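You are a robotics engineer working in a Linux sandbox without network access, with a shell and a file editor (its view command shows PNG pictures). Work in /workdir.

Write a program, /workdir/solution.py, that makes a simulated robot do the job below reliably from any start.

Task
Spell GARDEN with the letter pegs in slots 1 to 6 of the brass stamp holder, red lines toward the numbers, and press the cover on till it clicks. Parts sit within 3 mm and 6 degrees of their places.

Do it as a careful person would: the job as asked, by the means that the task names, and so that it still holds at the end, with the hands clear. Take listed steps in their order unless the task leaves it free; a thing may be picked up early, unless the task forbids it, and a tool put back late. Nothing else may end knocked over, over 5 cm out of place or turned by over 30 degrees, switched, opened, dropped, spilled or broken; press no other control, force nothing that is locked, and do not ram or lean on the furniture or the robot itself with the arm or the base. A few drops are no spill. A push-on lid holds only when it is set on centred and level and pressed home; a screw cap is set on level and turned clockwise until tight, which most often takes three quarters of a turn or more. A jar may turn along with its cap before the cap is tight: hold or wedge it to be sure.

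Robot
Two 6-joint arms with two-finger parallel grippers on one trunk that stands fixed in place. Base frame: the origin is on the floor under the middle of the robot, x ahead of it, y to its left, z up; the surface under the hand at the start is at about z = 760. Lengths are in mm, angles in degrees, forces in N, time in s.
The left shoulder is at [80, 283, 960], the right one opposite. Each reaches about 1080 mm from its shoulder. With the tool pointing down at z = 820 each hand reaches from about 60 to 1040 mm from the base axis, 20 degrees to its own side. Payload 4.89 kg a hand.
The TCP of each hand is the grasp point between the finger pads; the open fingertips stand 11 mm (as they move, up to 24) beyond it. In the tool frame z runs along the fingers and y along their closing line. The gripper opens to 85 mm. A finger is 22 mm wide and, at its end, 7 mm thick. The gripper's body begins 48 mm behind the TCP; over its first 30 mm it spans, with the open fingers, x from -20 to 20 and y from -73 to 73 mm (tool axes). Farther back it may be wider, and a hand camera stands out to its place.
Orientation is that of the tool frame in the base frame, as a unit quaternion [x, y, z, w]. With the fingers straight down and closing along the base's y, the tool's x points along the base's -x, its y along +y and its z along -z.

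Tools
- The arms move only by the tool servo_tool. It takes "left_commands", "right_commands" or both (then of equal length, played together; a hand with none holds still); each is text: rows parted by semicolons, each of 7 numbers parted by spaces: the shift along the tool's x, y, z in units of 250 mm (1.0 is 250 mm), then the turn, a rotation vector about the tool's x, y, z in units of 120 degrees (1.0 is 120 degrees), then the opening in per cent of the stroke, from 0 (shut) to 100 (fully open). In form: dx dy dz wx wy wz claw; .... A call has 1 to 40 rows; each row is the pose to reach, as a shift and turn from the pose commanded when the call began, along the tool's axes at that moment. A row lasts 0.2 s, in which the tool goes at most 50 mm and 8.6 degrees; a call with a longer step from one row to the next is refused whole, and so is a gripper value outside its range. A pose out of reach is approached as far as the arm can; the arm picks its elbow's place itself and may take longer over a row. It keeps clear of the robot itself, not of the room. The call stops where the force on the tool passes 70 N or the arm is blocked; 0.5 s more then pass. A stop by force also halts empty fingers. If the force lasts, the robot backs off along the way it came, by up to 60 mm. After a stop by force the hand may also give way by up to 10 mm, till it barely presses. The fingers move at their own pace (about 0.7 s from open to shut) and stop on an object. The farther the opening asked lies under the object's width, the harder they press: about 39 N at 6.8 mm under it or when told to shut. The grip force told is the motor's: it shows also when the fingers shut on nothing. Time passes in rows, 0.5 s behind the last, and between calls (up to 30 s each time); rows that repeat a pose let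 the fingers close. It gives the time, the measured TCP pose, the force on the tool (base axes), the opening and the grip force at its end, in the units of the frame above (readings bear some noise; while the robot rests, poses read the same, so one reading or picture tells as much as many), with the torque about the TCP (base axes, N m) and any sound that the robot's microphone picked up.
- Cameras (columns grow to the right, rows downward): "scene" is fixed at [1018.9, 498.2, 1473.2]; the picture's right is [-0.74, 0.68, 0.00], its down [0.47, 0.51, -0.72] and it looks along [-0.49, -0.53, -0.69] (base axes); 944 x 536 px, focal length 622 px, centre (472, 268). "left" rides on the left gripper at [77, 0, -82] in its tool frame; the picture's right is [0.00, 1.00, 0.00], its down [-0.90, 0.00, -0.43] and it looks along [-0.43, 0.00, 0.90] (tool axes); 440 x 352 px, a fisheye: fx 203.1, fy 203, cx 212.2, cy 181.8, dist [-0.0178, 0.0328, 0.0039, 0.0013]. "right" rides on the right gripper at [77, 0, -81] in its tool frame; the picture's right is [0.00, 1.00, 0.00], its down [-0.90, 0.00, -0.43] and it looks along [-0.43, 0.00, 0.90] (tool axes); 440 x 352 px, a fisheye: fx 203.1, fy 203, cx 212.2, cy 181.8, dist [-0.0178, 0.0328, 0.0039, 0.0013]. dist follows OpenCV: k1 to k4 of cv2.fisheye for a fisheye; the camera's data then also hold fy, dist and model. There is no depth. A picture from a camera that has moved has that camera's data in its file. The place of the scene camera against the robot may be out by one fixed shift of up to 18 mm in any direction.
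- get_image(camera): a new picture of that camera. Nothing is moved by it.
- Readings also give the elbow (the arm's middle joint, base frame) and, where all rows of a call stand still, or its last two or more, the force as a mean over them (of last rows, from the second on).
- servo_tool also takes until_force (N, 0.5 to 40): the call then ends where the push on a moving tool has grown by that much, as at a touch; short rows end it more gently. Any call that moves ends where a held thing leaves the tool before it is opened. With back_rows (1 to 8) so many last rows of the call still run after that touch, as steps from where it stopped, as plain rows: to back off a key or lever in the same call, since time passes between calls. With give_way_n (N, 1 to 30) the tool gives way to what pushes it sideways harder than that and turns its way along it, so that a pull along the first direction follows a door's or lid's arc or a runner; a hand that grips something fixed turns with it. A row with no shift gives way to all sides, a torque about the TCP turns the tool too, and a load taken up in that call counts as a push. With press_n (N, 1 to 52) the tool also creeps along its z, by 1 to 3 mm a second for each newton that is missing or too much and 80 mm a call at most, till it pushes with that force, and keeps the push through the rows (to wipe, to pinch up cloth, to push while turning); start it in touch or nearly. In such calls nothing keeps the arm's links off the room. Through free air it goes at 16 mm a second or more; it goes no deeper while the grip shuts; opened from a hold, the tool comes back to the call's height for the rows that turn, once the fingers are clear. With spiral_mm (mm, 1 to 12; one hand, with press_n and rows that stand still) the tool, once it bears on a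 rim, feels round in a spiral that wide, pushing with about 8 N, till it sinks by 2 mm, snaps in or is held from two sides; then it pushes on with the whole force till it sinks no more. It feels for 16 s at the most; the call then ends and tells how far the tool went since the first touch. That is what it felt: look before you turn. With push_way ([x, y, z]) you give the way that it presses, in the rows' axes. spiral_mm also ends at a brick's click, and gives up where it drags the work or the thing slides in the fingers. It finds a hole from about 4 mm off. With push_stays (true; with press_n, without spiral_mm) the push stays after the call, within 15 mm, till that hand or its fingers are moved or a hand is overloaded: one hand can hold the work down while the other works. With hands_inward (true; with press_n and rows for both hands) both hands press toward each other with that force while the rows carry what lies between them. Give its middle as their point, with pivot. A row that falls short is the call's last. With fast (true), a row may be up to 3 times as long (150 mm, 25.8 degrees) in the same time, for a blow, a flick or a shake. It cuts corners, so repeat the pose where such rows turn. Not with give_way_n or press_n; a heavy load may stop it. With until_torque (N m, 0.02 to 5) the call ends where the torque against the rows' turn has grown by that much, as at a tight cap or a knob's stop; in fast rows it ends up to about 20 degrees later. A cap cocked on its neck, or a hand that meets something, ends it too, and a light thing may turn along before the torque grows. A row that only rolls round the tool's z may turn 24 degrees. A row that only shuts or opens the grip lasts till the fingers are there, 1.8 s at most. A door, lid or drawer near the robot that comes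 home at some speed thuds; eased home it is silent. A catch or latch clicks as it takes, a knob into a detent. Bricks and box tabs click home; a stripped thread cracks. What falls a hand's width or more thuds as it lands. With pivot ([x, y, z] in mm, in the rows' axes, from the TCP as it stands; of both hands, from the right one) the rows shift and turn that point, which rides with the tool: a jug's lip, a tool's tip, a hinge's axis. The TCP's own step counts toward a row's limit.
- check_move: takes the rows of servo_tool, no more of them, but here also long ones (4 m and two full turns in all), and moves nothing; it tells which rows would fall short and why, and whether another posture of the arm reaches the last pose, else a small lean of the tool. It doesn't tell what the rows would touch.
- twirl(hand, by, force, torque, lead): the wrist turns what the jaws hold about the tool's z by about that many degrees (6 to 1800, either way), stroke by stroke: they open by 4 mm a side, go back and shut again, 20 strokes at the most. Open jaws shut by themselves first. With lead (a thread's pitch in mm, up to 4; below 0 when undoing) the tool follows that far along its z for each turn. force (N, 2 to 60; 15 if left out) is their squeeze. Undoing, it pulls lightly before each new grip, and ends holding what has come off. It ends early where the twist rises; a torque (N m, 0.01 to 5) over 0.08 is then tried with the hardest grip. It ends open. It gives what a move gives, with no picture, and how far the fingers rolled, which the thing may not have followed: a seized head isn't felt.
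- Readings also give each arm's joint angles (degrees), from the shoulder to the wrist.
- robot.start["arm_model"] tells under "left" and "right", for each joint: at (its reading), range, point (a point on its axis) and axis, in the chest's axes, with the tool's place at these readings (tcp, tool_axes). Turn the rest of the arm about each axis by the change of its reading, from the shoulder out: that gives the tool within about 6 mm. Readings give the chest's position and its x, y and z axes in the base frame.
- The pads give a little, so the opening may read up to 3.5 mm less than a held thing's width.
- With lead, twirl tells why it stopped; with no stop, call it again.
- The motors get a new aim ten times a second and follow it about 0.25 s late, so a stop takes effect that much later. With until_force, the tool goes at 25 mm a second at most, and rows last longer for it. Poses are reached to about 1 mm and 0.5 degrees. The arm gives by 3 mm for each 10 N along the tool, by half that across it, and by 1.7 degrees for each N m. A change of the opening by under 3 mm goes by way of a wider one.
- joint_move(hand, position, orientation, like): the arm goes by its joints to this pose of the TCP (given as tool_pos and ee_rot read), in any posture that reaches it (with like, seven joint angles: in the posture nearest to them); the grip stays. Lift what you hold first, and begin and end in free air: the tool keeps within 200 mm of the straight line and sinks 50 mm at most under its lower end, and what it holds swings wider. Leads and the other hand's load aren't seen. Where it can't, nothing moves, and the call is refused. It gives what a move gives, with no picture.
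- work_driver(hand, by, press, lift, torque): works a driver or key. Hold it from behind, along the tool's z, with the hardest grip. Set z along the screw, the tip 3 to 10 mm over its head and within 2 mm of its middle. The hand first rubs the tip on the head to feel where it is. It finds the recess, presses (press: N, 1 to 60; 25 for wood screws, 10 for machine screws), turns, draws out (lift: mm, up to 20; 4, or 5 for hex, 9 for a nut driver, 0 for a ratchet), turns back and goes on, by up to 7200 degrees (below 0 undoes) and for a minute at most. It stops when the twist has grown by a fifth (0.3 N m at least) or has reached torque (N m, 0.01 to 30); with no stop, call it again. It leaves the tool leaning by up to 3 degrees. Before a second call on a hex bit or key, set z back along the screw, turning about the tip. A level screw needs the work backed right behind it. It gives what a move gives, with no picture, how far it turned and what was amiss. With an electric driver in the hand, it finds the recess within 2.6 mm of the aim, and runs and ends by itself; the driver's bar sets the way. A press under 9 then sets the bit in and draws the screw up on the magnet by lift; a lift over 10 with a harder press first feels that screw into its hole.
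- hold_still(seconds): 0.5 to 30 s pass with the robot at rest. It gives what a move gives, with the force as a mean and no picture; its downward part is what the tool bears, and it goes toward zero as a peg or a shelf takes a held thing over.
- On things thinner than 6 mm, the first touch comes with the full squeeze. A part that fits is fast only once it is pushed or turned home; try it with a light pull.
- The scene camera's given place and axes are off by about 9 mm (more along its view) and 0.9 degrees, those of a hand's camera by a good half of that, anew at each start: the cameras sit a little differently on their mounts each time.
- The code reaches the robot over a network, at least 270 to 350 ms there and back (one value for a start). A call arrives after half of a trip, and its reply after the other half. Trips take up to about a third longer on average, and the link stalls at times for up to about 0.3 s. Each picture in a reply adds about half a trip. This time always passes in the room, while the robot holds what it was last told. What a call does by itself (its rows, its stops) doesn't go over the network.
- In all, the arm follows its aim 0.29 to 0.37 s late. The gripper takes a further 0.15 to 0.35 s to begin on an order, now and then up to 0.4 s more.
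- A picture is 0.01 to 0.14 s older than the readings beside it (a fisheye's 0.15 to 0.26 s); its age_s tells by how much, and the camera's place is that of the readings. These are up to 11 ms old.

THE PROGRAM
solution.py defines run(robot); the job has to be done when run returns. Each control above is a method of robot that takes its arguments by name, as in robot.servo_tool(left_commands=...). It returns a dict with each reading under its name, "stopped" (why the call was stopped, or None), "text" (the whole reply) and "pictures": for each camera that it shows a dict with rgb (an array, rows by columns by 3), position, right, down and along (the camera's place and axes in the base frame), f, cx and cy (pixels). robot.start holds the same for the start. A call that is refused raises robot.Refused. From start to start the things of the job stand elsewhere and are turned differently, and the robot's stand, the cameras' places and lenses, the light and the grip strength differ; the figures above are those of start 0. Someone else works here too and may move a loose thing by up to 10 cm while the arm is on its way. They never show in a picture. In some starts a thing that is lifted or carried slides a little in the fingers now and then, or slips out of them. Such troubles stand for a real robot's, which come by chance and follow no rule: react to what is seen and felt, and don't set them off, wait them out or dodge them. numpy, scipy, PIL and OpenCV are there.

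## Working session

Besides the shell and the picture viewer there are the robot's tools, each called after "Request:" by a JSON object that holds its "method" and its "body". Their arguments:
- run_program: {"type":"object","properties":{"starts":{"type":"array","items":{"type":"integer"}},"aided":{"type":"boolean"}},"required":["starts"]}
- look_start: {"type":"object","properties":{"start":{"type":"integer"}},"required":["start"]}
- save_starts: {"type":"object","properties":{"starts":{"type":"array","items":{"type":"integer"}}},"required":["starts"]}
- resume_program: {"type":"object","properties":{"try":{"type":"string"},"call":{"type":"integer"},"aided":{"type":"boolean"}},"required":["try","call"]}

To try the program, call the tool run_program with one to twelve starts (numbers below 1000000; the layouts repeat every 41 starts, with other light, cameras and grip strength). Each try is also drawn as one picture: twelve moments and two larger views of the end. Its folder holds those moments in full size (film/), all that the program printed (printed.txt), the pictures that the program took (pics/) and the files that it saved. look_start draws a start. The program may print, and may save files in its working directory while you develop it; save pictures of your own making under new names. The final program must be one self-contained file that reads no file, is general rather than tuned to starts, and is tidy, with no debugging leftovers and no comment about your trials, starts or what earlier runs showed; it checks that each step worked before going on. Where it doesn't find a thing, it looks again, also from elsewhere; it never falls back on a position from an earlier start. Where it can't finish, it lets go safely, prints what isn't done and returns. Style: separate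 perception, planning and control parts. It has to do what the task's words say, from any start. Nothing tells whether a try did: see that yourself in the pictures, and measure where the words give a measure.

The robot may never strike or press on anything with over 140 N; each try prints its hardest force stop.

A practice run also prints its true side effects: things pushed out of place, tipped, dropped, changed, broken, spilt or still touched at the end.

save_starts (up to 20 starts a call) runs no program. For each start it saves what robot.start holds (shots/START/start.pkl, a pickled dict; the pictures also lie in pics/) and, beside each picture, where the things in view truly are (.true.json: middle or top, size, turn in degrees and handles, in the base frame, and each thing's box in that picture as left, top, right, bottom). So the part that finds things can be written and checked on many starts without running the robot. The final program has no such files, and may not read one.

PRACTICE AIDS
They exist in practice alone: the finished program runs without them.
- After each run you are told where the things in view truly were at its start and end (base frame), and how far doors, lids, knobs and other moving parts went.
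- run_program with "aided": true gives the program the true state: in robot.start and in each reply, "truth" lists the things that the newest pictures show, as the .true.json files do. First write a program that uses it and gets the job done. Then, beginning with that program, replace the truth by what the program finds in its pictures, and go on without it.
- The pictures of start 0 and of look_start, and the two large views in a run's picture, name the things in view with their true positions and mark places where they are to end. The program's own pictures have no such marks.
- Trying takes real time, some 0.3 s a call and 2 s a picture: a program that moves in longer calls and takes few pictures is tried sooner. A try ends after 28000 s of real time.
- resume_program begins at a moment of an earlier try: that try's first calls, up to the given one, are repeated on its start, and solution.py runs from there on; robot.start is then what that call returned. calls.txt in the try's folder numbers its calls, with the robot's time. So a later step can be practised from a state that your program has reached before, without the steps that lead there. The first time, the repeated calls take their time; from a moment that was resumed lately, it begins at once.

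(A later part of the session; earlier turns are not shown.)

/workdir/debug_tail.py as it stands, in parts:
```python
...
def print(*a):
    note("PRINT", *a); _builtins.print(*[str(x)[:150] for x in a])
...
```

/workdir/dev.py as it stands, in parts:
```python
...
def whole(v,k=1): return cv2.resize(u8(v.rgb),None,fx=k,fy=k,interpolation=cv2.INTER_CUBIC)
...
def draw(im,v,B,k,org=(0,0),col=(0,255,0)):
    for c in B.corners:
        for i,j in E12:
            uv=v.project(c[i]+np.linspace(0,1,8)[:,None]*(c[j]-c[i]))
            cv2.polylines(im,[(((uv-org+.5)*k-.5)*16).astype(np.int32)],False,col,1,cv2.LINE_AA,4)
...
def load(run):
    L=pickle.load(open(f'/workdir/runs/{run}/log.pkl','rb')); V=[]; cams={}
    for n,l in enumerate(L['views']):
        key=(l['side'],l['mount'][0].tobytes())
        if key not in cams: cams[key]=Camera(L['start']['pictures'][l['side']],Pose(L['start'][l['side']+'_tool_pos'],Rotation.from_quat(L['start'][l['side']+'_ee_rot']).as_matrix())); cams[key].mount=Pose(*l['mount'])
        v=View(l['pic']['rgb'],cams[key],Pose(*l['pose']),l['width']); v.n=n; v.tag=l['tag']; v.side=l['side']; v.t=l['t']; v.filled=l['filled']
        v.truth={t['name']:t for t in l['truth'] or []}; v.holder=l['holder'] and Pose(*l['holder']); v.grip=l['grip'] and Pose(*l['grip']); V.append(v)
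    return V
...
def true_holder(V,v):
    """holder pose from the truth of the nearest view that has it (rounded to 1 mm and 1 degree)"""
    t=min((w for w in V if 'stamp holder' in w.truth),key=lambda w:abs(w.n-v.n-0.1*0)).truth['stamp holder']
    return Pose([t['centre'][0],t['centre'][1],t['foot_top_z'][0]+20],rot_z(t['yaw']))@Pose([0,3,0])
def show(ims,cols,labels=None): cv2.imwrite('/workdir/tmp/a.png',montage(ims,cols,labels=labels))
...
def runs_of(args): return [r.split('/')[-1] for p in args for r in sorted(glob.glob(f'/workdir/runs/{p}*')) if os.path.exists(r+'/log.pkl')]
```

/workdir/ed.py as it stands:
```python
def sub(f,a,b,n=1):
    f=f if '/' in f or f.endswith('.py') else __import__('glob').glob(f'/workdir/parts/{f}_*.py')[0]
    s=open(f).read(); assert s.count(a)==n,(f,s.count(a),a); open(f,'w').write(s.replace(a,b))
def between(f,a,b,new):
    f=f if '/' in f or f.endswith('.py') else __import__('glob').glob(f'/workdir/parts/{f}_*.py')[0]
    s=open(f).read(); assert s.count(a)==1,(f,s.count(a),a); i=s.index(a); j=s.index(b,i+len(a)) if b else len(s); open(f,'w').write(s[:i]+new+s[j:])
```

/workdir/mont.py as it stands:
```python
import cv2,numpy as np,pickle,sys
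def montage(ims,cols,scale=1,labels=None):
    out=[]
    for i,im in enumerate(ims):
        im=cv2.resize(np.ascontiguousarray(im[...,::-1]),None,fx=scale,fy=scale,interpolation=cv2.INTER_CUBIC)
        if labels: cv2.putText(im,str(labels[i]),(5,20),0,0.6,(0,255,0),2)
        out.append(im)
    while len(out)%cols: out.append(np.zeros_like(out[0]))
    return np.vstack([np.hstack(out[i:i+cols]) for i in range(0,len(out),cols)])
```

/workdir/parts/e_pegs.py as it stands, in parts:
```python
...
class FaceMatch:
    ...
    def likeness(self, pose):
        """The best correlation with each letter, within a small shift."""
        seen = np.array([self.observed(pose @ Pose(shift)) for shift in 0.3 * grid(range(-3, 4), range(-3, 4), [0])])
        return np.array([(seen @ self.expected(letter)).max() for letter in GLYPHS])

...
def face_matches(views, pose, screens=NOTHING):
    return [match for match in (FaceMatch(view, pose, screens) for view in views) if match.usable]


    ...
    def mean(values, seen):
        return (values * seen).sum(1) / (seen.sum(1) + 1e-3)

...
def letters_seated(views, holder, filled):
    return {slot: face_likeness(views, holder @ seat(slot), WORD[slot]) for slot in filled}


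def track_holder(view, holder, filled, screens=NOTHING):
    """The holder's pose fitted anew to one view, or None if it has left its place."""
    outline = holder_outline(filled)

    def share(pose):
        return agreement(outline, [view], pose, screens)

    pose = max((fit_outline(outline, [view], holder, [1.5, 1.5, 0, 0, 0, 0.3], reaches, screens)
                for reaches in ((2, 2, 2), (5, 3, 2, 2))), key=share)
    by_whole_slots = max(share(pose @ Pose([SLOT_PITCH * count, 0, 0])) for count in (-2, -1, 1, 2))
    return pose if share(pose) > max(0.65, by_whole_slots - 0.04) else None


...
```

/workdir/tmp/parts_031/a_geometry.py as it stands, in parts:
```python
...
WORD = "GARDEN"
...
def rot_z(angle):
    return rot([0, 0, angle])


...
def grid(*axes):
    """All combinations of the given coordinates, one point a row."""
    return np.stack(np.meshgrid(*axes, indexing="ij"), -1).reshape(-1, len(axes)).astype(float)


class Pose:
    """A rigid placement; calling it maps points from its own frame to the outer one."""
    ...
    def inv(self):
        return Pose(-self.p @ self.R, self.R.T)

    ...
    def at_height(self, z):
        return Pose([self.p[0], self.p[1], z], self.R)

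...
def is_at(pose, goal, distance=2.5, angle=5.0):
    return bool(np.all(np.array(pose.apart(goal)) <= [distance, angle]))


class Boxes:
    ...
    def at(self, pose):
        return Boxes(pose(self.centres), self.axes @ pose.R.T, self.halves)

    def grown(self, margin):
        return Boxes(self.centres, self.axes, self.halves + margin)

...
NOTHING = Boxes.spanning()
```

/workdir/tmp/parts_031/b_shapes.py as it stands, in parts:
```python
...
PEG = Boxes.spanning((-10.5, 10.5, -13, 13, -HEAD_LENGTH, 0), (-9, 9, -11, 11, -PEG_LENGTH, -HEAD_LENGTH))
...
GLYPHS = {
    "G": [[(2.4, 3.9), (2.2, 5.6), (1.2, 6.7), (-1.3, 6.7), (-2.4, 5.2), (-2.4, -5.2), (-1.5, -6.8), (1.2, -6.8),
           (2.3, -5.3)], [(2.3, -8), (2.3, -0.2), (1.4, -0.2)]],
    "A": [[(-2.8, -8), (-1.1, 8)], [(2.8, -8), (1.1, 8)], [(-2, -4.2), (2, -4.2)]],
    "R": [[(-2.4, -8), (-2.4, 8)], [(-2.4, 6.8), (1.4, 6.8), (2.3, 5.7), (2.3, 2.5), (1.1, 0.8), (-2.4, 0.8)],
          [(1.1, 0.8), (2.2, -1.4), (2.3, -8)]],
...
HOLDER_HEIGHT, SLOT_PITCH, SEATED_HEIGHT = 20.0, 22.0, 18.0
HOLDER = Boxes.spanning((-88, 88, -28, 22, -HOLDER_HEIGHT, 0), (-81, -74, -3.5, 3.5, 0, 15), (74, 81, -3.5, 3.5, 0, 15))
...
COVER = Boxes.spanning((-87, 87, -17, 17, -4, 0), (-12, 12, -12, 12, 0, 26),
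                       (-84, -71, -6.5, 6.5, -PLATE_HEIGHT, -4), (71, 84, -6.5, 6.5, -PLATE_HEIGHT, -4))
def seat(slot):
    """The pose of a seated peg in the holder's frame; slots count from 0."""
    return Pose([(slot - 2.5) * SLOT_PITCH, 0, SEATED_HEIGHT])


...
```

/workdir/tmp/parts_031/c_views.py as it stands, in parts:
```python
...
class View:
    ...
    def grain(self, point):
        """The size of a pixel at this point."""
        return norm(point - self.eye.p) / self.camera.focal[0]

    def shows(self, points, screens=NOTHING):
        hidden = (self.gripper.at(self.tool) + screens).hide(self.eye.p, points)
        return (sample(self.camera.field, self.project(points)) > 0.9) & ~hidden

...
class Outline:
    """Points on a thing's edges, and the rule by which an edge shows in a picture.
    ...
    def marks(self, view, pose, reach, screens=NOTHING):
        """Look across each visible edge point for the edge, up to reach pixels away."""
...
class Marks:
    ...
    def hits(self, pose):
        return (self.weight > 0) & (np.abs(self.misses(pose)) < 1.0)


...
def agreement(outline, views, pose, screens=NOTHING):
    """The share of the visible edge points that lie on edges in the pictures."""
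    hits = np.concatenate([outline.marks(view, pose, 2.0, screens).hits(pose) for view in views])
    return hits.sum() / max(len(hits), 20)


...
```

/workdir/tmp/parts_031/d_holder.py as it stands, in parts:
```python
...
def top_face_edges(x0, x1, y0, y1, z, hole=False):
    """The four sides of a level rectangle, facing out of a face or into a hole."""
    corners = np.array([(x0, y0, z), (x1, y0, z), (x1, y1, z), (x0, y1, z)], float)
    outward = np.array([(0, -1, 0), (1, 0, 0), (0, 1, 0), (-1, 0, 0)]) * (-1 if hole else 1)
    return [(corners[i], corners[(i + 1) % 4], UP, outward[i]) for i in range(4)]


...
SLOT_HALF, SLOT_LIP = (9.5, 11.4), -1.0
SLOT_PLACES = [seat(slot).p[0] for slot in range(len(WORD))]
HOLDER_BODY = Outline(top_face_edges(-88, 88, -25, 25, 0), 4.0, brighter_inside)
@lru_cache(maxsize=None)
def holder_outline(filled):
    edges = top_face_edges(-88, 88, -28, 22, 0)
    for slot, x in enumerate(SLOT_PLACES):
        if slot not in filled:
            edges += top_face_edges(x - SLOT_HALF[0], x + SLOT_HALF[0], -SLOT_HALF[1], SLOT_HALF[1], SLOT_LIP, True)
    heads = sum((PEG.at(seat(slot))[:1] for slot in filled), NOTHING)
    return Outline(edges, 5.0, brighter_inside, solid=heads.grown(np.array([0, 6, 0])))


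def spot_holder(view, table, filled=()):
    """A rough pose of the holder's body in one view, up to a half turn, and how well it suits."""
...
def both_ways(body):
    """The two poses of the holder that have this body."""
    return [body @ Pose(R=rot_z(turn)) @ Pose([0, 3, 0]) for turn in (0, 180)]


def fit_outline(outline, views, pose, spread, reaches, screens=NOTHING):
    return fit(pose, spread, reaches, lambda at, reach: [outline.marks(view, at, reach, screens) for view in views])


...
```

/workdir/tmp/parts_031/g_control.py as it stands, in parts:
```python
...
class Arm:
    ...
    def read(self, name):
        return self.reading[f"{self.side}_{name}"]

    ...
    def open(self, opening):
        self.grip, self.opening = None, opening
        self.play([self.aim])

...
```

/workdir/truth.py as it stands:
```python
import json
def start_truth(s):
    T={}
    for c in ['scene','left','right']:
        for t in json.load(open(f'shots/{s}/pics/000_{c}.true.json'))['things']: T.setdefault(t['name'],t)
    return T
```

```bash
cd /workdir && cat > t60.py <<'P'
from dev import *
V=load('031_start116'); ims=[]
wrong=Pose([675.38,111.54,779.9],rot_z(96.3))
for n in (61,67,68,77):
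    v=V[n]; im=whole(v,2); draw(im,v,HOLDER[:1].at(wrong),2,col=(255,0,0)); ims.append(im)
    H=true_holder(V,v)
    print(n,'wrong',agreement(holder_outline(v.filled),[v],wrong),letters_seated([v],wrong,v.filled),'\n  true',agreement(holder_outline(v.filled),[v],H),letters_seated([v],H,v.filled))
show(ims,2,['61','67','68','77'])
P
python t60.py | sed 's/np.float64//g' | cut -c1-220
```

```text
61 wrong 0.8108108108108109 {0: 0.0, 1: (0.18164261929465317), 2: (0.07420347187798809), 3: (-0.09498955648765554), 4: (0.05731999390219048), 5: (-0.035455446543299025)} 
  true 1.0 {0: (0.8574192458074215), 1: (0.9285315153293204), 2: (0.9359792893261093), 3: (0.9079025185525472), 4: (0.895329808659749), 5: (0.9298978917829792)}
67 wrong 0.3387096774193548 {0: (0.05528734091893439), 1: (-0.22133069023677837), 2: (-0.06538879519085529), 3: (-0.18768325190355978), 4: (-0.14953452705210343), 5: (-0.07207828625165512)} 
  true 0.9111111111111111 {0: (0.9624647092434272), 1: (0.9724974137852175), 2: (0.9813944944651701), 3: (0.9738190955938038), 4: (0.977042504562719), 5: (0.9747713678285883)}
68 wrong 0.3333333333333333 {0: (0.00322295839015394), 1: (-0.25198563941345953), 2: (-0.21364474850970888), 3: (-0.1157997067725867), 4: (-0.08418320659447485), 5: (-0.10122043616259634)} 
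  true 0.8448275862068966 {0: (0.938230180430514), 1: (0.9516832244182472), 2: (0.9618635867803279), 3: (0.943335412769781), 4: (0.9294318696631176), 5: (0.9198117775502948)}
77 wrong 0.6140350877192983 {0: (0.5595816305539691), 1: (-0.34349955083311573), 2: (0.04640685796528363), 3: (-0.19872145135615468), 4: (0.0881834483428581), 5: 0.0} 
  true 0.9344262295081968 {0: (0.9341437329842104), 1: 0.0, 2: 0.0, 3: (0.9510874038144176), 4: (0.9362446351829209), 5: (0.9565945140752672)}
```

View /workdir/tmp/a.png

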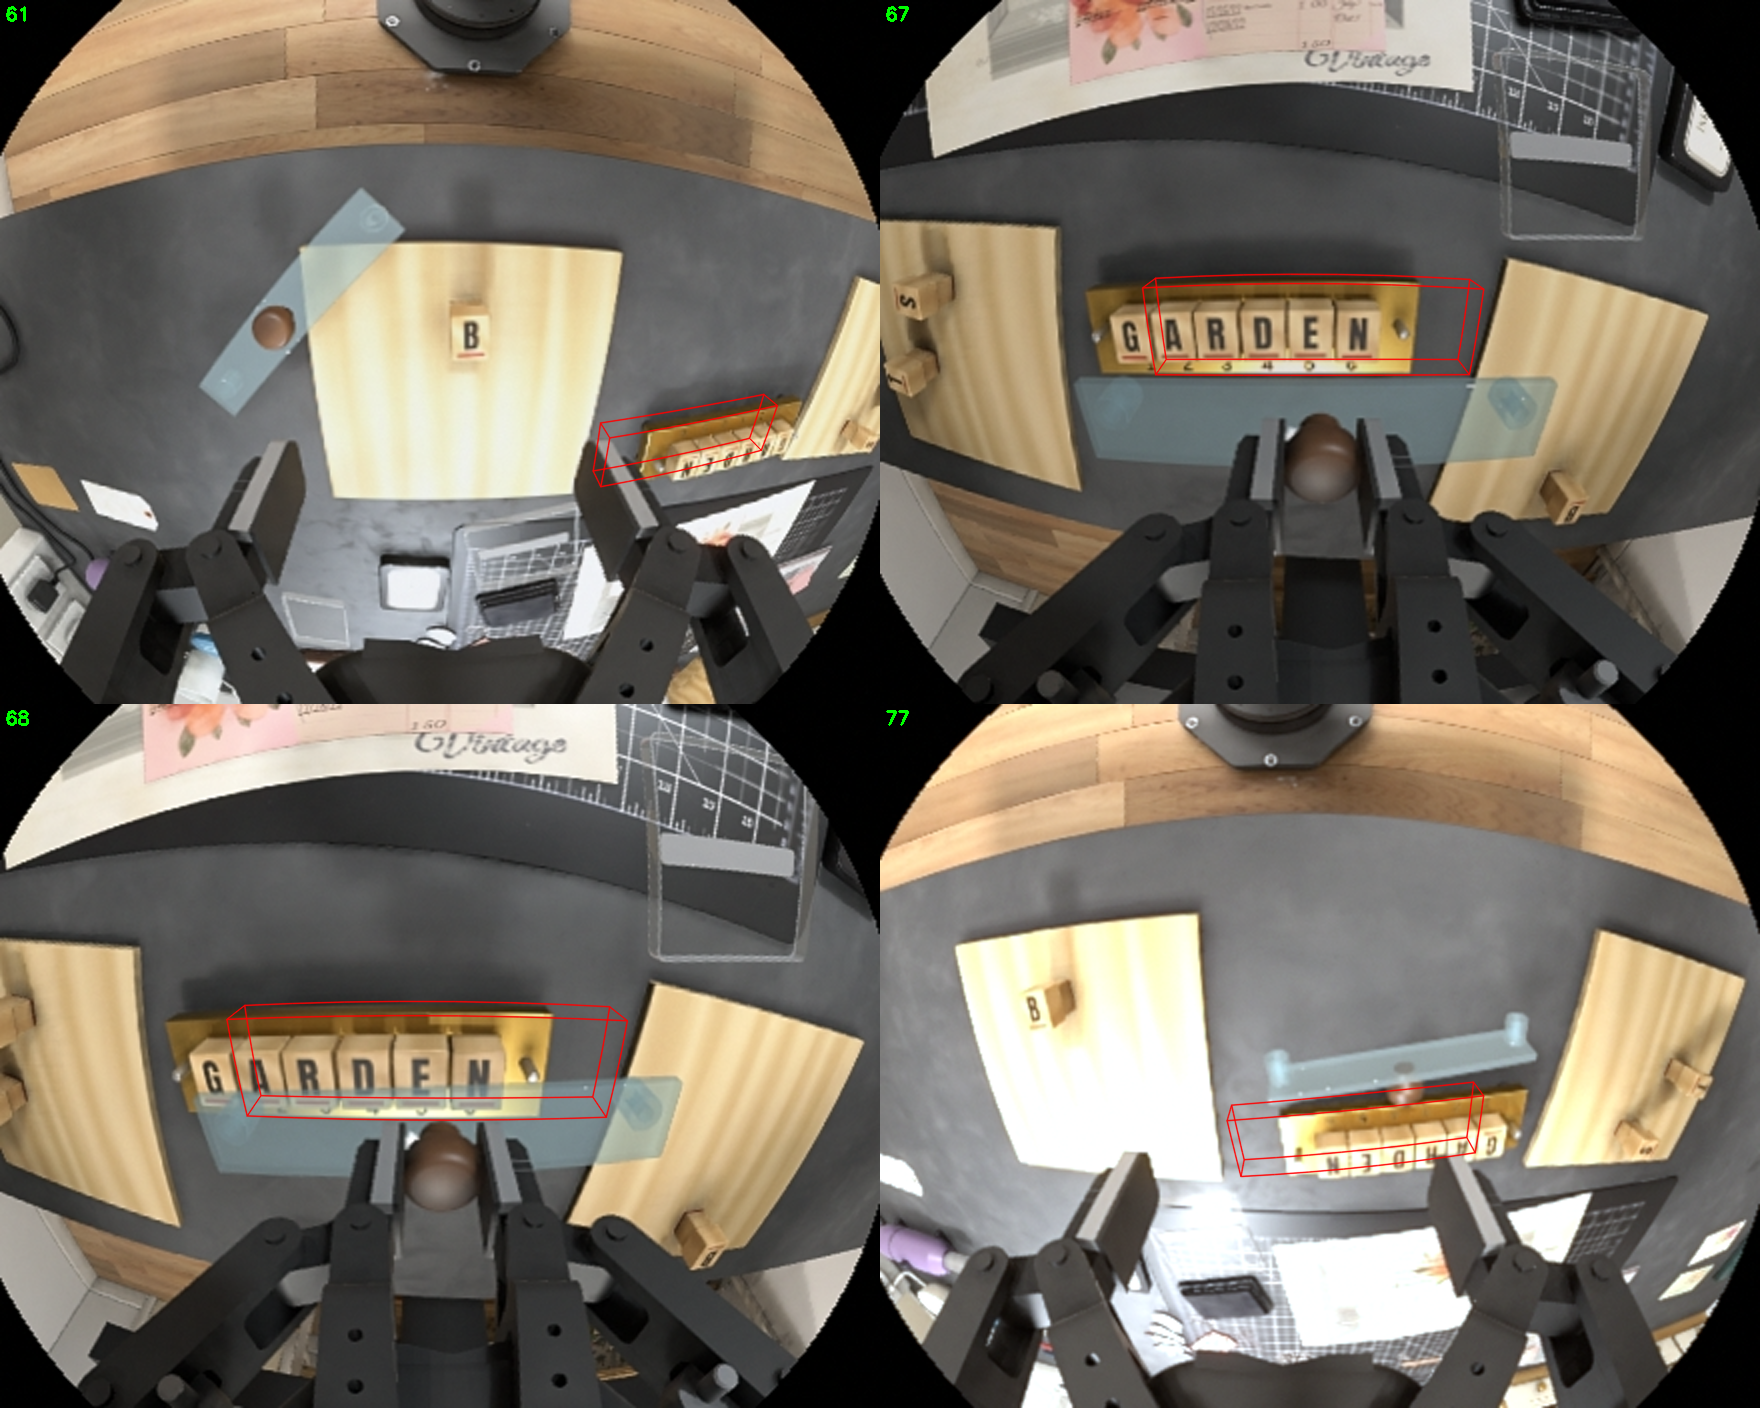

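```bash
cd /workdir && cat > t61.py <<'P'
"""track_holder: true starts must pass, wrong starts must not end at a wrong pose"""
from dev import *
import collections
rng=np.random.default_rng(1); rows=[]; bad=[]; n=collections.Counter()
for run in runs_of(sys.argv[1:]):
    V=load(run)
    for v in V:
        if not any(k in v.tag for k in ('measure_load','check_seated','proofread','sight_')) or 'find_holder' in v.tag or 'stamp holder' not in v.truth: continue
        H=true_holder(V,v).at_height(v.holder.p[2]); filled=v.filled
        if 'check_seated' in v.tag: filled=filled+(min(set(range(6))-set(filled)),)
        scr=NOTHING
        if v.grip: scr=(COVER if len(filled)==6 else PEG).at(v.tool@v.grip.inv()).grown(1.0)
        t=track_holder(v,H,filled,scr); n['true',len(filled)]+=1
        if not t or not is_at(t,H,3,2): n['lost',len(filled)]+=1; print('LOST',run,v.n,v.tag[-30:],filled)
        if t and filled:
            l=[x for x in letters_seated([v],t,filled).values() if x]; rows.append((len(filled),len(l),np.median(l) if l else np.nan,run,v.n))
        for k in range(2):
            W=H@Pose([rng.choice([-1,1])*rng.uniform(6,70),rng.uniform(-4,4)-6*k,0],rot_z(180*k+rng.uniform(-1.5,1.5)))
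            t=track_holder(v,W,filled,scr); n['wrong',len(filled)]+=1
            if t and not is_at(t,H,3,2):
                l=[x for x in letters_seated([v],t,filled).values() if x]
                n['fooled',len(filled)]+=1; bad.append((len(filled),k,(H.inv()@t).p[:2],np.median(l) if l else np.nan,agreement(holder_outline(filled),[v],t,scr)))
for f in range(7):
    m=np.array([r[2] for r in rows if r[0]==f]); print(f,[n[k,f] for k in ('true','lost','wrong','fooled')],'none visible',np.isnan(m).sum(),np.nanpercentile(m,[0,1,5,50]) if len(m) else '')
print([r for r in rows if r[2]<0.8])
for b in sorted(bad,key=lambda b:b[0])[:25]+sorted(bad,key=lambda b:-b[3])[:8]: print(b[0],b[1],b[2],'%.2f %.2f'%b[3:])
P
time python t61.py 030 031
```

```text
0 [48, 0, 96, 2] none visible 0 
1 [72, 0, 144, 2] none visible 0 [-0.52 -0.45 -0.37  0.47]
2 [72, 0, 144, 5] none visible 0 [-0.34 -0.27 -0.06  0.7 ]
3 [72, 0, 144, 13] none visible 0 [-0.11 -0.11  0.28  0.96]
4 [72, 0, 144, 10] none visible 0 [-0.14 -0.04  0.16  0.96]
5 [72, 0, 144, 30] none visible 0 [-0.17  0.26  0.56  0.96]
6 [109, 0, 218, 70] none visible 0 [0.72 0.73 0.77 0.97]
[(1, 1, np.float64(-0.26600962360072083), '030_start102', 54), (1, 1, np.float64(0.5255311962198437), '030_start102', 55), (2, 2, np.float64(0.03243403195623509), '030_start102', 58), (2, 2, np.float64(0.5310802148535373), '030_start102', 59), (3, 3, np.float64(0.47750231945614413), '030_start102', 62), (4, 4, np.float64(0.022737514973325573), '030_start102', 70), (5, 5, np.float64(0.6069871824591427), '030_start102', 74), (1, 1, np.float64(-0.3911905006089646), '030_start103', 45), (1, 1, np.float64(0.41358125630652826), '030_start103', 46), (2, 2, np.float64(0.12938832880373838), '030_start103', 53), (2, 2, np.float64(0.680875439623539), '030_start103',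 54), (3, 3, np.float64(0.47426227664986503), '030_start103', 57), (4, 4, np.float64(0.17013201349297016), '030_start103', 61), (6, 6, np.float64(0.7230701116706097), '030_start103', 75), (1, 1, np.float64(-0.27655848377161724), '030_start105', 38), (1, 1, np.float64(0.6615481116808772), '030_start105', 39), (2, 2, np.float64(0.03992278551066497), '030_start105', 42), (2, 2, np.float64(0.6791389868871482), '030_start105', 43), (3, 3, np.float64(0.3903935508295981), '030_start105', 46), (4, 4, np.float64(0.18273155655254888), '030_start105', 50), (1, 1, np.float64(-0.1593425305682268), '030_start106', 38), (1, 1, np.float64(0.16933527998575013), '030_start106', 39), (2, 2, np.float64(0.15960463331895222), '030_start106', 42), (2, 2, np.float64(0.6658933619111609), '030_start106', 43), (3, 3, np.float64(0.3891173307998619), '030_start106', 46), (4, 4, np.float64(0.6631778483749872), '030_start106', 50), (6, 6, np.float64(0.7639506297583638), '030_start106', 64), (1, 1, np.float64(-0.2618264534386647), '030_start107', 30), (1, 1, np.float64(0.5164247020435759), '030_start107', 31), (2, 2, np.float64(0.03076675116317079), '030_start107', 47), (2, 2, np.float64(0.7729943416172915), '030_start107', 48), (3, 3, np.float64(0.43085513009571164), '030_start107', 55), (4, 4, np.float64(0.15602269970295846), '030_start107', 63), (5, 5, np.float64(0.6547009148982), '030_start107', 67), (1, 1, np.float64(-0.3717270378824819), '030_start109', 38), (1, 1, np.float64(0.6402572296236392), '030_start109', 39), (2, 2, np.float64(0.06065287904899988), '030_start109', 55), (3, 3, np.float64(0.28325447852254215), '030_start109', 59), (4, 4, np.float64(0.6081493343879965), '030_start109', 63), (1, 1, np.float64(-0.42165851148513106), '030_start110', 30), (1, 1, np.float64(0.20537509819086472),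 '030_start110', 31), (2, 2, np.float64(0.03579299055644157), '030_start110', 34), (2, 2, np.float64(0.7770185345191427), '030_start110', 35), (4, 4, np.float64(0.4157596156394082), '030_start110', 46), (5, 5, np.float64(0.439383877538524), '030_start110', 50), (6, 6, np.float64(0.7644508094239524), '030_start110', 60), (1, 1, np.float64(-0.3129894596601654), '030_start77', 30), (1, 1, np.float64(0.7593116456187253), '030_start77', 31), (2, 2, np.float64(0.07180088924241027), '030_start77', 34), (2, 2, np.float64(0.6943625124408525), '030_start77', 35), (3, 3, np.float64(-0.11260518494105301), '030_start77', 38), (4, 4, np.float64(-0.001728372266483938), '030_start77', 42), (1, 1, np.float64(-0.049932966857095536), '030_start78', 52), (1, 1, np.float64(0.203381026380588), '030_start78', 53), (2, 2, np.float64(-0.3361680418121241), '030_start78', 56), (2, 2, np.float64(0.7483335440677139), '030_start78', 57), (3, 3, np.float64(0.4273922071684015), '030_start78', 60), (4, 4, np.float64(0.790894803155911), '030_start78', 64), (5, 5, np.float64(-0.17244721282278355), '030_start78', 68), (1, 1, np.float64(-0.1916789460466843), '030_start79', 34), (1, 1, np.float64(0.350094855546766), '030_start79', 35), (2, 2, np.float64(0.005811316153872675), '030_start79', 38), (2, 2, np.float64(0.7861726072982976), '030_start79', 39), (3, 3, np.float64(0.5642414641274748), '030_start79', 42), (4, 4, np.float64(0.3411119040754619), '030_start79', 46), (5, 5, np.float64(0.5583020554502558), '030_start79', 56), (6, 6, np.float64(0.7736724975483733), '030_start79', 73), (1, 1, np.float64(-0.17381582843090737), '030_start80', 30), (1, 1, np.float64(0.5979813559112293), '030_start80', 31), (2, 2, np.float64(0.09849065842554613), '030_start80', 47), (2, 2, np.float64(0.6097109825989694), '030_start80',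 48), (3, 3, np.float64(0.279619143838886), '030_start80', 51), (4, 4, np.float64(0.2361355846766986), '030_start80', 55), (5, 5, np.float64(0.5520141259981344), '030_start80', 60), (1, 1, np.float64(-0.31999520739023724), '030_start81', 30), (1, 1, np.float64(0.6533231874377223), '030_start81', 31), (2, 2, np.float64(0.04101987973912019), '030_start81', 48), (2, 2, np.float64(0.7799007656941559), '030_start81', 49), (3, 3, np.float64(0.5401590426601347), '030_start81', 52), (4, 4, np.float64(0.5132098592671736), '030_start81', 61), (6, 6, np.float64(0.7888799689528031), '030_start81', 79), (1, 1, np.float64(-0.20528140554132523), '031_start111', 30), (1, 1, np.float64(0.6302107673908721), '031_start111', 31), (2, 2, np.float64(0.008893309368578683), '031_start111', 34), (2, 2, np.float64(0.6538227876868008), '031_start111', 35), (3, 3, np.float64(-0.10666394753257047), '031_start111', 39), (4, 4, np.float64(-0.144018740879229), '031_start111', 43), (5, 5, np.float64(0.6759846705615916), '031_start111', 47), (1, 1, np.float64(-0.3723115062883622), '031_start112', 38), (1, 1, np.float64(0.49546670198615583), '031_start112', 39), (2, 2, np.float64(-0.0444671364115235), '031_start112', 42), (2, 2, np.float64(0.5013957326328881), '031_start112', 43), (3, 3, np.float64(0.47460582963784087), '031_start112', 50), (4, 4, np.float64(0.1747126085029237), '031_start112', 54), (1, 1, np.float64(-0.27472188563702116), '031_start113', 46), (1, 1, np.float64(0.40877824421463355), '031_start113', 47), (2, 2, np.float64(0.07998699019492117), '031_start113', 50), (2, 2, np.float64(0.6972096853012407), '031_start113', 51), (3, 3, np.float64(0.38196508590929545), '031_start113', 69), (4, 4, np.float64(0.24483263568899194), '031_start113', 73), (6, 6, np.float64(0.7242417790145914), '031_start113',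 87), (1, 1, np.float64(-0.3447239326383105), '031_start114', 43), (1, 1, np.float64(0.27478855451513956), '031_start114', 44), (2, 2, np.float64(0.029846768138617447), '031_start114', 47), (2, 2, np.float64(0.5523970957665857), '031_start114', 48), (3, 3, np.float64(0.3483162177104296), '031_start114', 51), (4, 4, np.float64(0.7092258736247938), '031_start114', 55), (1, 1, np.float64(-0.3569784185426386), '031_start115', 30), (1, 1, np.float64(0.18970770443058857), '031_start115', 31), (2, 2, np.float64(-0.12078671019438), '031_start115', 48), (2, 2, np.float64(0.785362258315969), '031_start115', 49), (6, 6, np.float64(0.7801290996022097), '031_start115', 74), (6, 6, np.float64(0.7735647971853069), '031_start115', 77), (1, 1, np.float64(-0.21678943987827476), '031_start116', 34), (1, 1, np.float64(0.4347329625856641), '031_start116', 35), (2, 2, np.float64(-0.0818319538401325), '031_start116', 38), (3, 3, np.float64(0.3102133336548639), '031_start116', 42), (4, 4, np.float64(0.17227874953953537), '031_start116', 46), (5, 5, np.float64(0.5984851989705857), '031_start116', 50), (2, 2, np.float64(-0.012797511845087789), '031_start117', 34), (2, 2, np.float64(0.7029368828515992), '031_start117', 35), (3, 3, np.float64(0.2810093393797028), '031_start117', 38), (4, 4, np.float64(0.6828386631223566), '031_start117', 42), (6, 6, np.float64(0.7471652143146146), '031_start117', 56), (1, 1, np.float64(-0.28176140687274276), '031_start118', 30), (1, 1, np.float64(0.26842771593961), '031_start118', 31), (2, 2, np.float64(0.04386423181145471), '031_start118', 34), (3, 3, np.float64(0.3977943794495178), '031_start118', 38), (4, 4, np.float64(0.6936880296112342), '031_start118', 42), (5, 5, np.float64(0.5322458029917283), '031_start118', 50), (1, 1, np.float64(-0.2974283565360743), '031_start119',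 30), (1, 1, np.float64(0.13560937425813135), '031_start119', 31), (2, 2, np.float64(0.10572420707294775), '031_start119', 34), (2, 2, np.float64(0.7448336642126069), '031_start119', 35), (3, 3, np.float64(0.4694674346102622), '031_start119', 38), (4, 4, np.float64(0.6694188807548868), '031_start119', 42), (1, 1, np.float64(-0.25137409500715485), '031_start120', 34), (1, 1, np.float64(0.306176851089971), '031_start120', 35), (2, 2, np.float64(-0.24071292408470807), '031_start120', 38), (2, 2, np.float64(0.7463279892657605), '031_start120', 39), (3, 3, np.float64(0.3774315445982212), '031_start120', 42), (3, 3, np.float64(0.6214098201353674), '031_start120', 43), (4, 4, np.float64(0.27099345522783325), '031_start120', 46), (5, 5, np.float64(0.5643667147318838), '031_start120', 57), (5, 5, np.float64(0.7963786752456129), '031_start120', 58), (6, 6, np.float64(0.7405430221813348), '031_start120', 67), (1, 1, np.float64(-0.006028819860762593), '031_start121', 30), (1, 1, np.float64(0.7139225635618559), '031_start121', 31), (2, 2, np.float64(0.12954637927939128), '031_start121', 51), (2, 2, np.float64(0.6785131669980357), '031_start121', 52), (3, 3, np.float64(0.36882256991868667), '031_start121', 55), (4, 4, np.float64(0.35308404851022823), '031_start121', 59), (5, 5, np.float64(0.6015516156726759), '031_start121', 64), (1, 1, np.float64(-0.5208791721191096), '031_start122', 30), (1, 1, np.float64(0.04247157160504708), '031_start122', 31), (2, 2, np.float64(0.02315663144606403), '031_start122', 47), (2, 2, np.float64(0.6517687404068585), '031_start122', 48), (3, 3, np.float64(0.19085334291455858), '031_start122', 51), (4, 4, np.float64(0.7400239674636809), '031_start122', 60)]
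0 1 [-43.81  -5.23] nan 0.69
0 1 [ 0.35 -5.78] nan 0.67
1 1 [21.42 -5.92] nan 0.69
1 0 [-38.35   0.79] 0.23 0.66
2 0 [6.07 0.48] -0.14 0.67
2 0 [-31.45   1.05] 0.05 0.66
2 1 [-21.56  -5.76] -0.25 0.74
2 0 [-58.61  -0.08] -0.05 0.65
2 1 [-0.35 -6.  ] -0.17 0.83
3 0 [-43.2   -1.02] 0.10 0.79
3 1 [ 4.91 -6.51] 0.26 0.82
3 1 [-0.2  -5.05] -0.23 0.73
3 0 [-23.32   0.43] 0.65 0.65
3 0 [-42.89   1.74] -0.21 0.76
3 1 [-0.2  -6.13] -0.11 0.83
3 0 [-41.99  -0.43] 0.61 0.70
3 1 [-13.67  -5.92] 0.14 0.66
3 1 [10.89 -6.  ] 0.36 0.77
3 1 [15.56 -5.85] -0.03 0.66
3 1 [-0.05 -5.84] -0.26 0.96
3 0 [-42.17   1.49] -0.21 0.69
3 1 [ 6.23 -5.85] 0.34 0.80
4 1 [30.   -5.64] 0.06 0.71
4 1 [-2.72 -6.22] 0.34 0.65
4 0 [-43.03   0.28] 0.26 0.91
6 0 [-22.64   1.24] 0.84 0.83
6 0 [-23.17   0.22] 0.82 0.86
5 0 [-64.07  -0.1 ] 0.78 0.67
5 0 [-68.64   0.68] 0.57 0.80
5 1 [-46.37  -5.91] 0.42 0.66
5 1 [ 0.16 -4.76] 0.41 1.00
3 1 [10.89 -6.  ] 0.36 0.77
4 1 [-2.72 -6.22] 0.34 0.65
real	1m52.348s
user	1m51.161s
sys	0m0.941s
```

```bash
cd /workdir && cat > t62.py <<'P'
"""share of the cross edges for true and for wrong poses"""
from dev import *
import collections
def cross_outline(filled):
    edges = top_face_edges(-88, 88, -28, 22, 0)
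    for slot, x in enumerate(SLOT_PLACES):
        if slot not in filled:
            edges += top_face_edges(x - SLOT_HALF[0], x + SLOT_HALF[0], -SLOT_HALF[1], SLOT_HALF[1], SLOT_LIP, True)
    heads = sum((PEG.at(seat(slot))[:1] for slot in filled), NOTHING)
    return Outline(edges[1:4:2], 3.0, brighter_inside, solid=heads.grown(np.array([0, 6, 0]))),Outline(edges[1::2], 5.0, brighter_inside, solid=heads.grown(np.array([0, 6, 0])))
def sh(v,t,filled,scr):
    out=[]
    for o in cross_outline(filled):
        h=o.marks(v,t,2.0,scr).hits(t); out+=[h.sum()/max(len(h),1),len(h)]
    return out
rng=np.random.default_rng(1); good=[]; bad=[]
for run in runs_of(sys.argv[1:]):
    V=load(run)
    for v in V:
        if not any(k in v.tag for k in ('measure_load','check_seated','proofread','sight_')) or 'find_holder' in v.tag or 'stamp holder' not in v.truth: continue
        H=true_holder(V,v).at_height(v.holder.p[2]); filled=v.filled
        if 'check_seated' in v.tag: filled=filled+(min(set(range(6))-set(filled)),)
        scr=NOTHING
        if v.grip: scr=(COVER if len(filled)==6 else PEG).at(v.tool@v.grip.inv()).grown(1.0)
        t=track_holder(v,H,filled,scr)
        if t: good.append((len(filled),*sh(v,t,filled,scr),run,v.n,v.tag[-12:]))
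        for k in range(3):
            W=H@Pose([rng.choice([-1,1])*rng.uniform(6,70),rng.uniform(-3,3),0],rot_z(rng.uniform(-1,1)))
            t=track_holder(v,W,filled,scr)
            if t and not is_at(t,H,3,2): bad.append((len(filled),*sh(v,t,filled,scr),(H.inv()@t).p[0]))
pickle.dump((good,bad),open('tmp/t62.pkl','wb'))
for f in range(7):
    g=np.array([r[1:5] for r in good if r[0]==f],float); b=np.array([r[1:5] for r in bad if r[0]==f],float).reshape(-1,4)
    print(f,len(g),'ends',np.percentile(g[:,0],[0,1,5]),'n',g[:,1].min(),'cross',np.percentile(g[:,2],[0,1,5]),'n',g[:,3].min(),'| bad',len(b),*((np.percentile(b[:,0],[90,100]),np.percentile(b[:,2],[90,100])) if len(b) else ()))
for r in sorted(good,key=lambda r:r[1])[:8]: print(r[0],np.round(r[1:5],2),*r[5:])
for r in sorted(bad,key=lambda r:-r[1])[:8]: print(r[0],np.round(r[1:],2))
P
time python t62.py 023 030 031
```

```text
0 72 ends [0. 0. 0.] n 0.0 cross [0.8  0.83 0.86] n 45.0 | bad 18 [0.35 0.59] [0.9 1. ]
1 108 ends [0.14 0.18 0.36] n 14.0 cross [0.71 0.74 0.83] n 29.0 | bad 5 [0.86 0.93] [0.64 0.87]
2 108 ends [0.37 0.38 0.48] n 17.0 cross [0.72 0.72 0.78] n 45.0 | bad 12 [0.58 0.71] [0.74 0.77]
3 108 ends [0.29 0.33 0.57] n 17.0 cross [0.62 0.69 0.73] n 15.0 | bad 23 [0.62 0.71] [0.63 0.81]
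4 108 ends [0.42 0.5  0.63] n 17.0 cross [0.72 0.73 0.8 ] n 15.0 | bad 37 [0.65 0.65] [0.8 1. ]
5 109 ends [0.   0.59 0.89] n 0.0 cross [0.   0.67 0.76] n 0.0 | bad 71 [0.76 0.94] [0.9 1. ]
6 153 ends [0.71 0.76 0.89] n 11.0 cross [0.79 0.83 0.9 ] n 7.0 | bad 127 [0.67 1.  ] [0.71 1.  ]
0 [ 0.    0.    0.96 55.  ] 023_start65 27 in/sight_peg
0 [ 0.    0.    0.95 55.  ] 023_start66 27 in/sight_peg
0 [ 0.    0.    0.96 55.  ] 023_start68 27 in/sight_peg
0 [ 0.    0.    0.96 55.  ] 023_start69 31 in/sight_peg
0 [ 0.    0.    0.98 55.  ] 023_start70 27 in/sight_peg
0 [ 0.  0.  1. 55.] 023_start71 35 in/sight_peg
0 [ 0.    0.    0.98 55.  ] 023_start72 31 in/sight_peg
0 [ 0.    0.    0.98 55.  ] 023_start73 31 in/sight_peg
6 [  1.    12.     1.     7.   -56.89]
6 [  1.    14.     1.     8.   -57.56]
5 [  0.94  17.     0.6   15.   -57.34]
6 [  0.93  14.     1.     8.   -57.55]
1 [ 0.93 14.    0.17 59.   11.79]
6 [  0.92  12.     0.86   7.   -57.41]
6 [  0.92  12.     1.     7.   -57.39]
6 [  0.86  14.     1.     8.   -57.89]
real	3m3.085s
user	2m16.260s
sys	0m1.024s
```

```bash
cd /workdir && cat > t63.py <<'P'
"""letter votes and cross share for true and for wrong poses"""
from dev import *
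exec(open('t62.py').read().split('rng=')[0].split('import collections')[1])
def votes(v,t,filled,scr):
    out=[]
    for slot in filled:
        for m in face_matches([v],t@seat(slot),scr):
            l=m.likeness(t@seat(slot)); i=list(GLYPHS).index(WORD[slot]); out.append((l[i],l.argmax()==i))
    return out
rng=np.random.default_rng(1); good=[]; bad=[]
for run in runs_of(sys.argv[1:]):
    V=load(run)
    for v in V:
        if not any(k in v.tag for k in ('measure_load','check_seated','proofread','sight_')) or 'find_holder' in v.tag or 'stamp holder' not in v.truth: continue
        H=true_holder(V,v).at_height(v.holder.p[2]); filled=v.filled
        if 'check_seated' in v.tag: filled=filled+(min(set(range(6))-set(filled)),)
        scr=NOTHING
        if v.grip: scr=(COVER if len(filled)==6 else PEG).at(v.tool@v.grip.inv()).grown(1.0)
        t=track_holder(v,H,filled,scr)
        if t: good.append((len(filled),sh(v,t,filled,scr),votes(v,t,filled,scr),run,v.n,v.tag[-12:],v.tool.p[2]))
        for k in range(3):
            W=H@Pose([rng.choice([-1,1])*rng.uniform(6,70),rng.uniform(-3,3),0],rot_z(rng.uniform(-1,1)))
            t=track_holder(v,W,filled,scr)
            if t and not is_at(t,H,3,2): bad.append((len(filled),sh(v,t,filled,scr),votes(v,t,filled,scr),(H.inv()@t).p[0],run,v.n,v.tag[-12:],v.tool.p[2]))
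pickle.dump((good,bad),open('tmp/t63.pkl','wb'))
P
python t63.py 023 030 031; cat > t64.py <<'P'
import pickle,numpy as np
np.set_printoptions(precision=2,suppress=True)
good,bad=pickle.load(open('tmp/t63.pkl','rb'))
def ok_l(v): return len(v)<2 or 2*sum(l>0.6 and a for l,a in v)>=len(v)
def ok_c(s): return s[3]<5 or s[2]>0.55
for f in range(7):
    g=[r for r in good if r[0]==f]; b=[r for r in bad if r[0]==f]
    print(f,len(g),'faces',np.bincount([len(r[2]) for r in g]),'rej by letters',sum(not ok_l(r[2]) for r in g),'by cross',sum(not ok_c(r[1]) for r in g),'| bad',len(b),'pass letters',sum(ok_l(r[2]) for r in b),'cross',sum(ok_c(r[1]) for r in b),'both',sum(ok_l(r[2]) and ok_c(r[1]) for r in b))
for r in [r for r in good if not ok_l(r[2])][:10]: print(r[0],np.array(r[2]).T.tolist(),r[3:])
for r in [r for r in bad if ok_l(r[2]) and ok_c(r[1])][:45]: print(r[0],np.array(r[1]),len(r[2]),'%.0f'%r[3],r[4:7],'%.0f'%r[7])
P
python t64.py | cut -c1-160
```

```text
0 72 faces [72] rej by letters 0 by cross 0 | bad 18 pass letters 18 cross 9 both 9
1 108 faces [68 40] rej by letters 0 by cross 0 | bad 5 pass letters 5 cross 1 both 1
2 108 faces [36 36 36] rej by letters 0 by cross 0 | bad 12 pass letters 4 cross 4 both 0
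3 108 faces [32  0 32 44] rej by letters 0 by cross 0 | bad 23 pass letters 4 cross 7 both 0
4 108 faces [ 0 33  4 31 40] rej by letters 0 by cross 0 | bad 37 pass letters 5 cross 25 both 4
5 109 faces [ 0  0 38 18 13 40] rej by letters 0 by cross 0 | bad 71 pass letters 7 cross 38 both 6
6 153 faces [45  0  0  0  0 10 98] rej by letters 0 by cross 0 | bad 127 pass letters 22 cross 29 both 0
0 [ 0.  17.   0.8 50. ] 0 -45 ('023_start65', 26, 'in/sight_peg') 869
0 [ 0.06 17.    0.84 55.  ] 0 -23 ('023_start65', 27, 'in/sight_peg') 832
4 [0.  1.  0.6 5. ] 1 -37 ('023_start66', 88, 'in/sight_peg') 834
4 [ 0.   0.   0.6 15. ] 1 -46 ('023_start66', 88, 'in/sight_peg') 834
5 [0. 0. 1. 8.] 1 -59 ('023_start72', 57, 'in/sight_peg') 833
0 [ 0.    0.    0.88 40.  ] 0 45 ('023_start74', 27, 'in/sight_peg') 832
0 [ 0.    0.    0.87 39.  ] 0 45 ('023_start74', 27, 'in/sight_peg') 832
0 [ 0.12 17.    0.8  55.  ] 0 -22 ('030_start102', 50, 'measure_load') 868
1 [ 0.76 17.    0.87 45.  ] 1 44 ('030_start102', 52, 'check_seated') 844
5 [ 0.   0.   0.9 10. ] 0 -68 ('030_start102', 75, 'measure_load') 835
0 [ 0.59 17.    0.95 60.  ] 0 -23 ('030_start106', 26, 'measure_load') 869
5 [0. 0. 1. 5.] 1 -58 ('030_start109', 70, 'measure_load') 836
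5 [ 0.   0.   0.9 10. ] 1 -68 ('030_start109', 70, 'measure_load') 836
4 [ 0.    0.    0.67 15.  ] 1 -67 ('030_start80', 56, 'measure_load') 837
0 [ 0.18 17.    0.86 50.  ] 0 -44 ('031_start113', 26, 'measure_load') 871
0 [ 0.  0.  1. 30.] 0 67 ('031_start115', 27, 'measure_load') 833
0 [ 0.12 17.    0.78 45.  ] 0 -44 ('031_start118', 26, 'measure_load') 870
4 [ 0.    0.    0.67 15.  ] 1 -66 ('031_start118', 43, 'measure_load') 838
5 [ 0.   0.   0.9 10. ] 1 -69 ('031_start119', 57, 'measure_load') 834
5 [ 0.   0.   0.9 10. ] 1 -69 ('031_start119', 57, 'measure_load') 834
```

```bash
cd /workdir && python - <<'P'
from ed import *
sub('d','''def holder_outline(filled):
    edges''','''def holder_outline(filled, only_across=False):
    edges''')
sub('d','''    return Outline(edges, 5.0, brighter_inside, solid=heads.grown(np.array([0, 6, 0])))''','''    return Outline(edges[1::2] if only_across else edges, 5.0, brighter_inside, solid=heads.grown(np.array([0, 6, 0])))''')
between('e','def track_holder(',None,'''def right_along_its_length(view, holder, filled, screens=NOTHING):
    """The long edges would also suit a holder that has slid along them; the cross edges and the letters would not."""
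    edges = holder_outline(filled, only_across=True).marks(view, holder, 2.0, screens).hits(holder)
    reads = [(match.likeness(holder @ seat(slot)), list(GLYPHS).index(WORD[slot])) for slot in filled
             for match in face_matches([view], holder @ seat(slot), screens)]
    letters = [likeness[due] >= max(0.6, likeness.max()) for likeness, due in reads]
    return (len(edges) < 5 or edges.mean() > 0.55) and (len(letters) < 2 or np.mean(letters) >= 0.5)


def track_holder(view, holder, filled, screens=NOTHING):
    """The holder's pose fitted anew to one view, or None if it has left its place."""
    outline = holder_outline(filled)

    def fitted(start, reaches):
        return fit_outline(outline, [view], start, [1.5, 1.5, 0, 0, 0, 0.3], reaches, screens)

    def share(pose):
        return agreement(outline, [view], pose, screens)

    pose = max((fitted(holder, reaches) for reaches in ((2, 2, 2), (5, 3, 2, 2))), key=share)
    by_whole_slots = max(share(fitted(pose @ Pose([SLOT_PITCH * count, 0, 0]), (2, 2))) for count in (-2, -1, 1, 2))
    in_place = share(pose) > max(0.65, by_whole_slots - 0.04) and right_along_its_length(view, pose, filled, screens)
    return pose if in_place else None


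def find_holder(view, table, filled):
    """The holder's pose, if this view shows it."""
    body, score = spot_holder(view, table, filled)
    outline, rated = holder_outline(filled), []
    body = fit_outline(HOLDER_BODY, [view], body, [6, 6, 2 if filled else 8, 0, 0, 3], (10, 6, 3, 2))
    for pose in both_ways(body):
        pose = fit_outline(outline, [view], pose, [1, 1, 1, 0, 0, 1], (2, 2))
        share, letters = agreement(outline, [view], pose), letters_seated([view], pose, filled)
        rated.append((share + sum(letters.values()) / len(WORD), share, pose))
    _, share, pose = max(rated, key=lambda entry: entry[0])
    found = score > 0.25 and share > 0.6 and right_along_its_length(view, pose, filled)
    return pose.at_height(table + HOLDER_HEIGHT) if found else None
''')
P
sed -i "s/^print(\[r for r in rows.*$//; s/for k in range(2):/for k in (0,0):/" t61.py
cat > t65.py <<'P'
"""find_holder on all overviews after calibration"""
from dev import *
import collections, allparts
n=collections.Counter(); ok=allparts.right_along_its_length
for run in runs_of(sys.argv[1:]):
    V=load(run)
    for v in V:
        if 'calibrate' in v.tag or not v.holder or not any(k in v.tag for k in ('overviews','examine')): continue
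        if 'first_survey' in v.tag and v.n%3: continue
        if 'stamp holder' not in v.truth: continue
        H=true_holder(V,v).at_height(v.holder.p[2]); table=H.p[2]-20
        allparts.right_along_its_length=lambda *a:True
        t=find_holder(v,table,v.filled); allparts.right_along_its_length=ok
        if not t: continue
        t=fit_outline(holder_outline(v.filled),[v],t,[1,1,1,0,0,1],(2,2))
        good=is_at(t,H,6,4); passes=bool(ok(v,t,v.filled)); whole_=bool(v.shows(t(grid((-88,88),(-3,),[0]))).all()); g=v.grain(t.p)
        n[good,passes,whole_]+=1
        if not good and passes or good and not passes and whole_: print(run,v.n,len(v.filled),'good',good,'passes',passes,'whole',whole_,'grain %.2f'%g,(H.inv()@t).p[:2],'%.0f'%(H.inv()@t).yaw,v.tag[-25:])
print(sorted(n.items()))
P
python t61.py 023 030 031 > tmp/o61.txt & python t65.py 016 019 020 021 022 023 030 031 > tmp/o65.txt; wait; cut -c1-150 tmp/o61.txt | head -45; tail -40 tmp/o65.txt | cut -c1-330
```

```text
LOST 030_start103 65 sert/fit_in/sight/measure_load (0, 1, 2, 3, 4)
LOST 031_start120 47 sert/fit_in/sight/measure_load (0, 1, 2, 3)
0 [72, 0, 144, 6] none visible 0 
1 [108, 0, 216, 1] none visible 0 [-0.52 -0.44 -0.38  0.46]
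2 [108, 0, 216, 0] none visible 0 [-0.34 -0.33 -0.07  0.68]
3 [108, 0, 216, 2] none visible 0 [-0.57 -0.22  0.24  0.97]
4 [108, 1, 216, 0] none visible 0 [-0.18 -0.14  0.09  0.96]
5 [109, 1, 218, 2] none visible 0 [-0.17  0.12  0.52  0.96]
6 [153, 0, 306, 1] none visible 0 [0.69 0.72 0.76 0.97]
0 0 [-21.71  -0.01] nan 0.94
0 0 [-22.15   0.83] nan 0.91
0 0 [65.45 -0.01] nan 0.86
0 0 [45.3   0.45] nan 0.95
0 0 [67.1   0.84] nan 0.91
0 0 [21.39  0.  ] nan 0.84
1 0 [-22.31   0.29] 0.38 0.84
3 0 [-57.62   1.01] 0.44 0.79
3 0 [-58.98   0.88] 0.41 0.81
5 0 [-68.42   0.37] 0.56 0.75
5 0 [-68.58  -0.53] 0.61 0.70
6 0 [-28.11   0.55] -0.07 0.76
5 0 [-68.42   0.37] 0.56 0.75
3 0 [-57.62   1.01] 0.44 0.79
0 0 [-21.71  -0.01] nan 0.94
0 0 [-22.15   0.83] nan 0.91
3 0 [-58.98   0.88] 0.41 0.81
0 0 [65.45 -0.01] nan 0.86
5 0 [-68.58  -0.53] 0.61 0.70
1 0 [-22.31   0.29] 0.38 0.84
016_start34 57 0 good False passes True whole True grain 1.66 [44.48 -3.04] -0 rch_around/overviews/look
019_start44 21 0 good False passes True whole False grain 1.39 [43.89  1.09] 0 rst_survey/overviews/look
019_start61 24 0 good False passes True whole False grain 1.55 [44.09 -0.31] -1 rst_survey/overviews/look
019_start61 64 6 good False passes True whole True grain 1.70 [ 5.5  -2.96] -0 _cover/examine_cover/look
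019_start61 65 6 good False passes True whole False grain 1.69 [ 4.29 -6.68] 179 _cover/examine_cover/look
019_start62 21 0 good False passes True whole False grain 1.31 [-44.09   0.92] -1 rst_survey/overviews/look
022_start46 106 0 good False passes True whole True grain 1.39 [0.91 8.15] 0 _cover/examine_cover/look
030_start107 33 2 good True passes False whole True grain 1.50 [ 0.25 -4.11] -0 ch/candidate/examine/look
030_start109 41 2 good False passes True whole False grain 1.43 [ 3.11 -5.39] -180 ch/candidate/examine/look
031_start112 21 0 good False passes True whole True grain 1.58 [-0.16  9.52] 0 rst_survey/overviews/look
031_start113 21 0 good False passes True whole False grain 1.56 [-0.23  8.64] -2 rst_survey/overviews/look
031_start113 58 3 good True passes False whole True grain 1.53 [0.75 0.4 ] -1 ate/survey/overviews/look
[((False, False, False), 24), ((False, False, True), 11), ((False, True, False), 6), ((False, True, True), 4), ((True, False, True), 2), ((True, True, False), 146), ((True, True, True), 444)]
```

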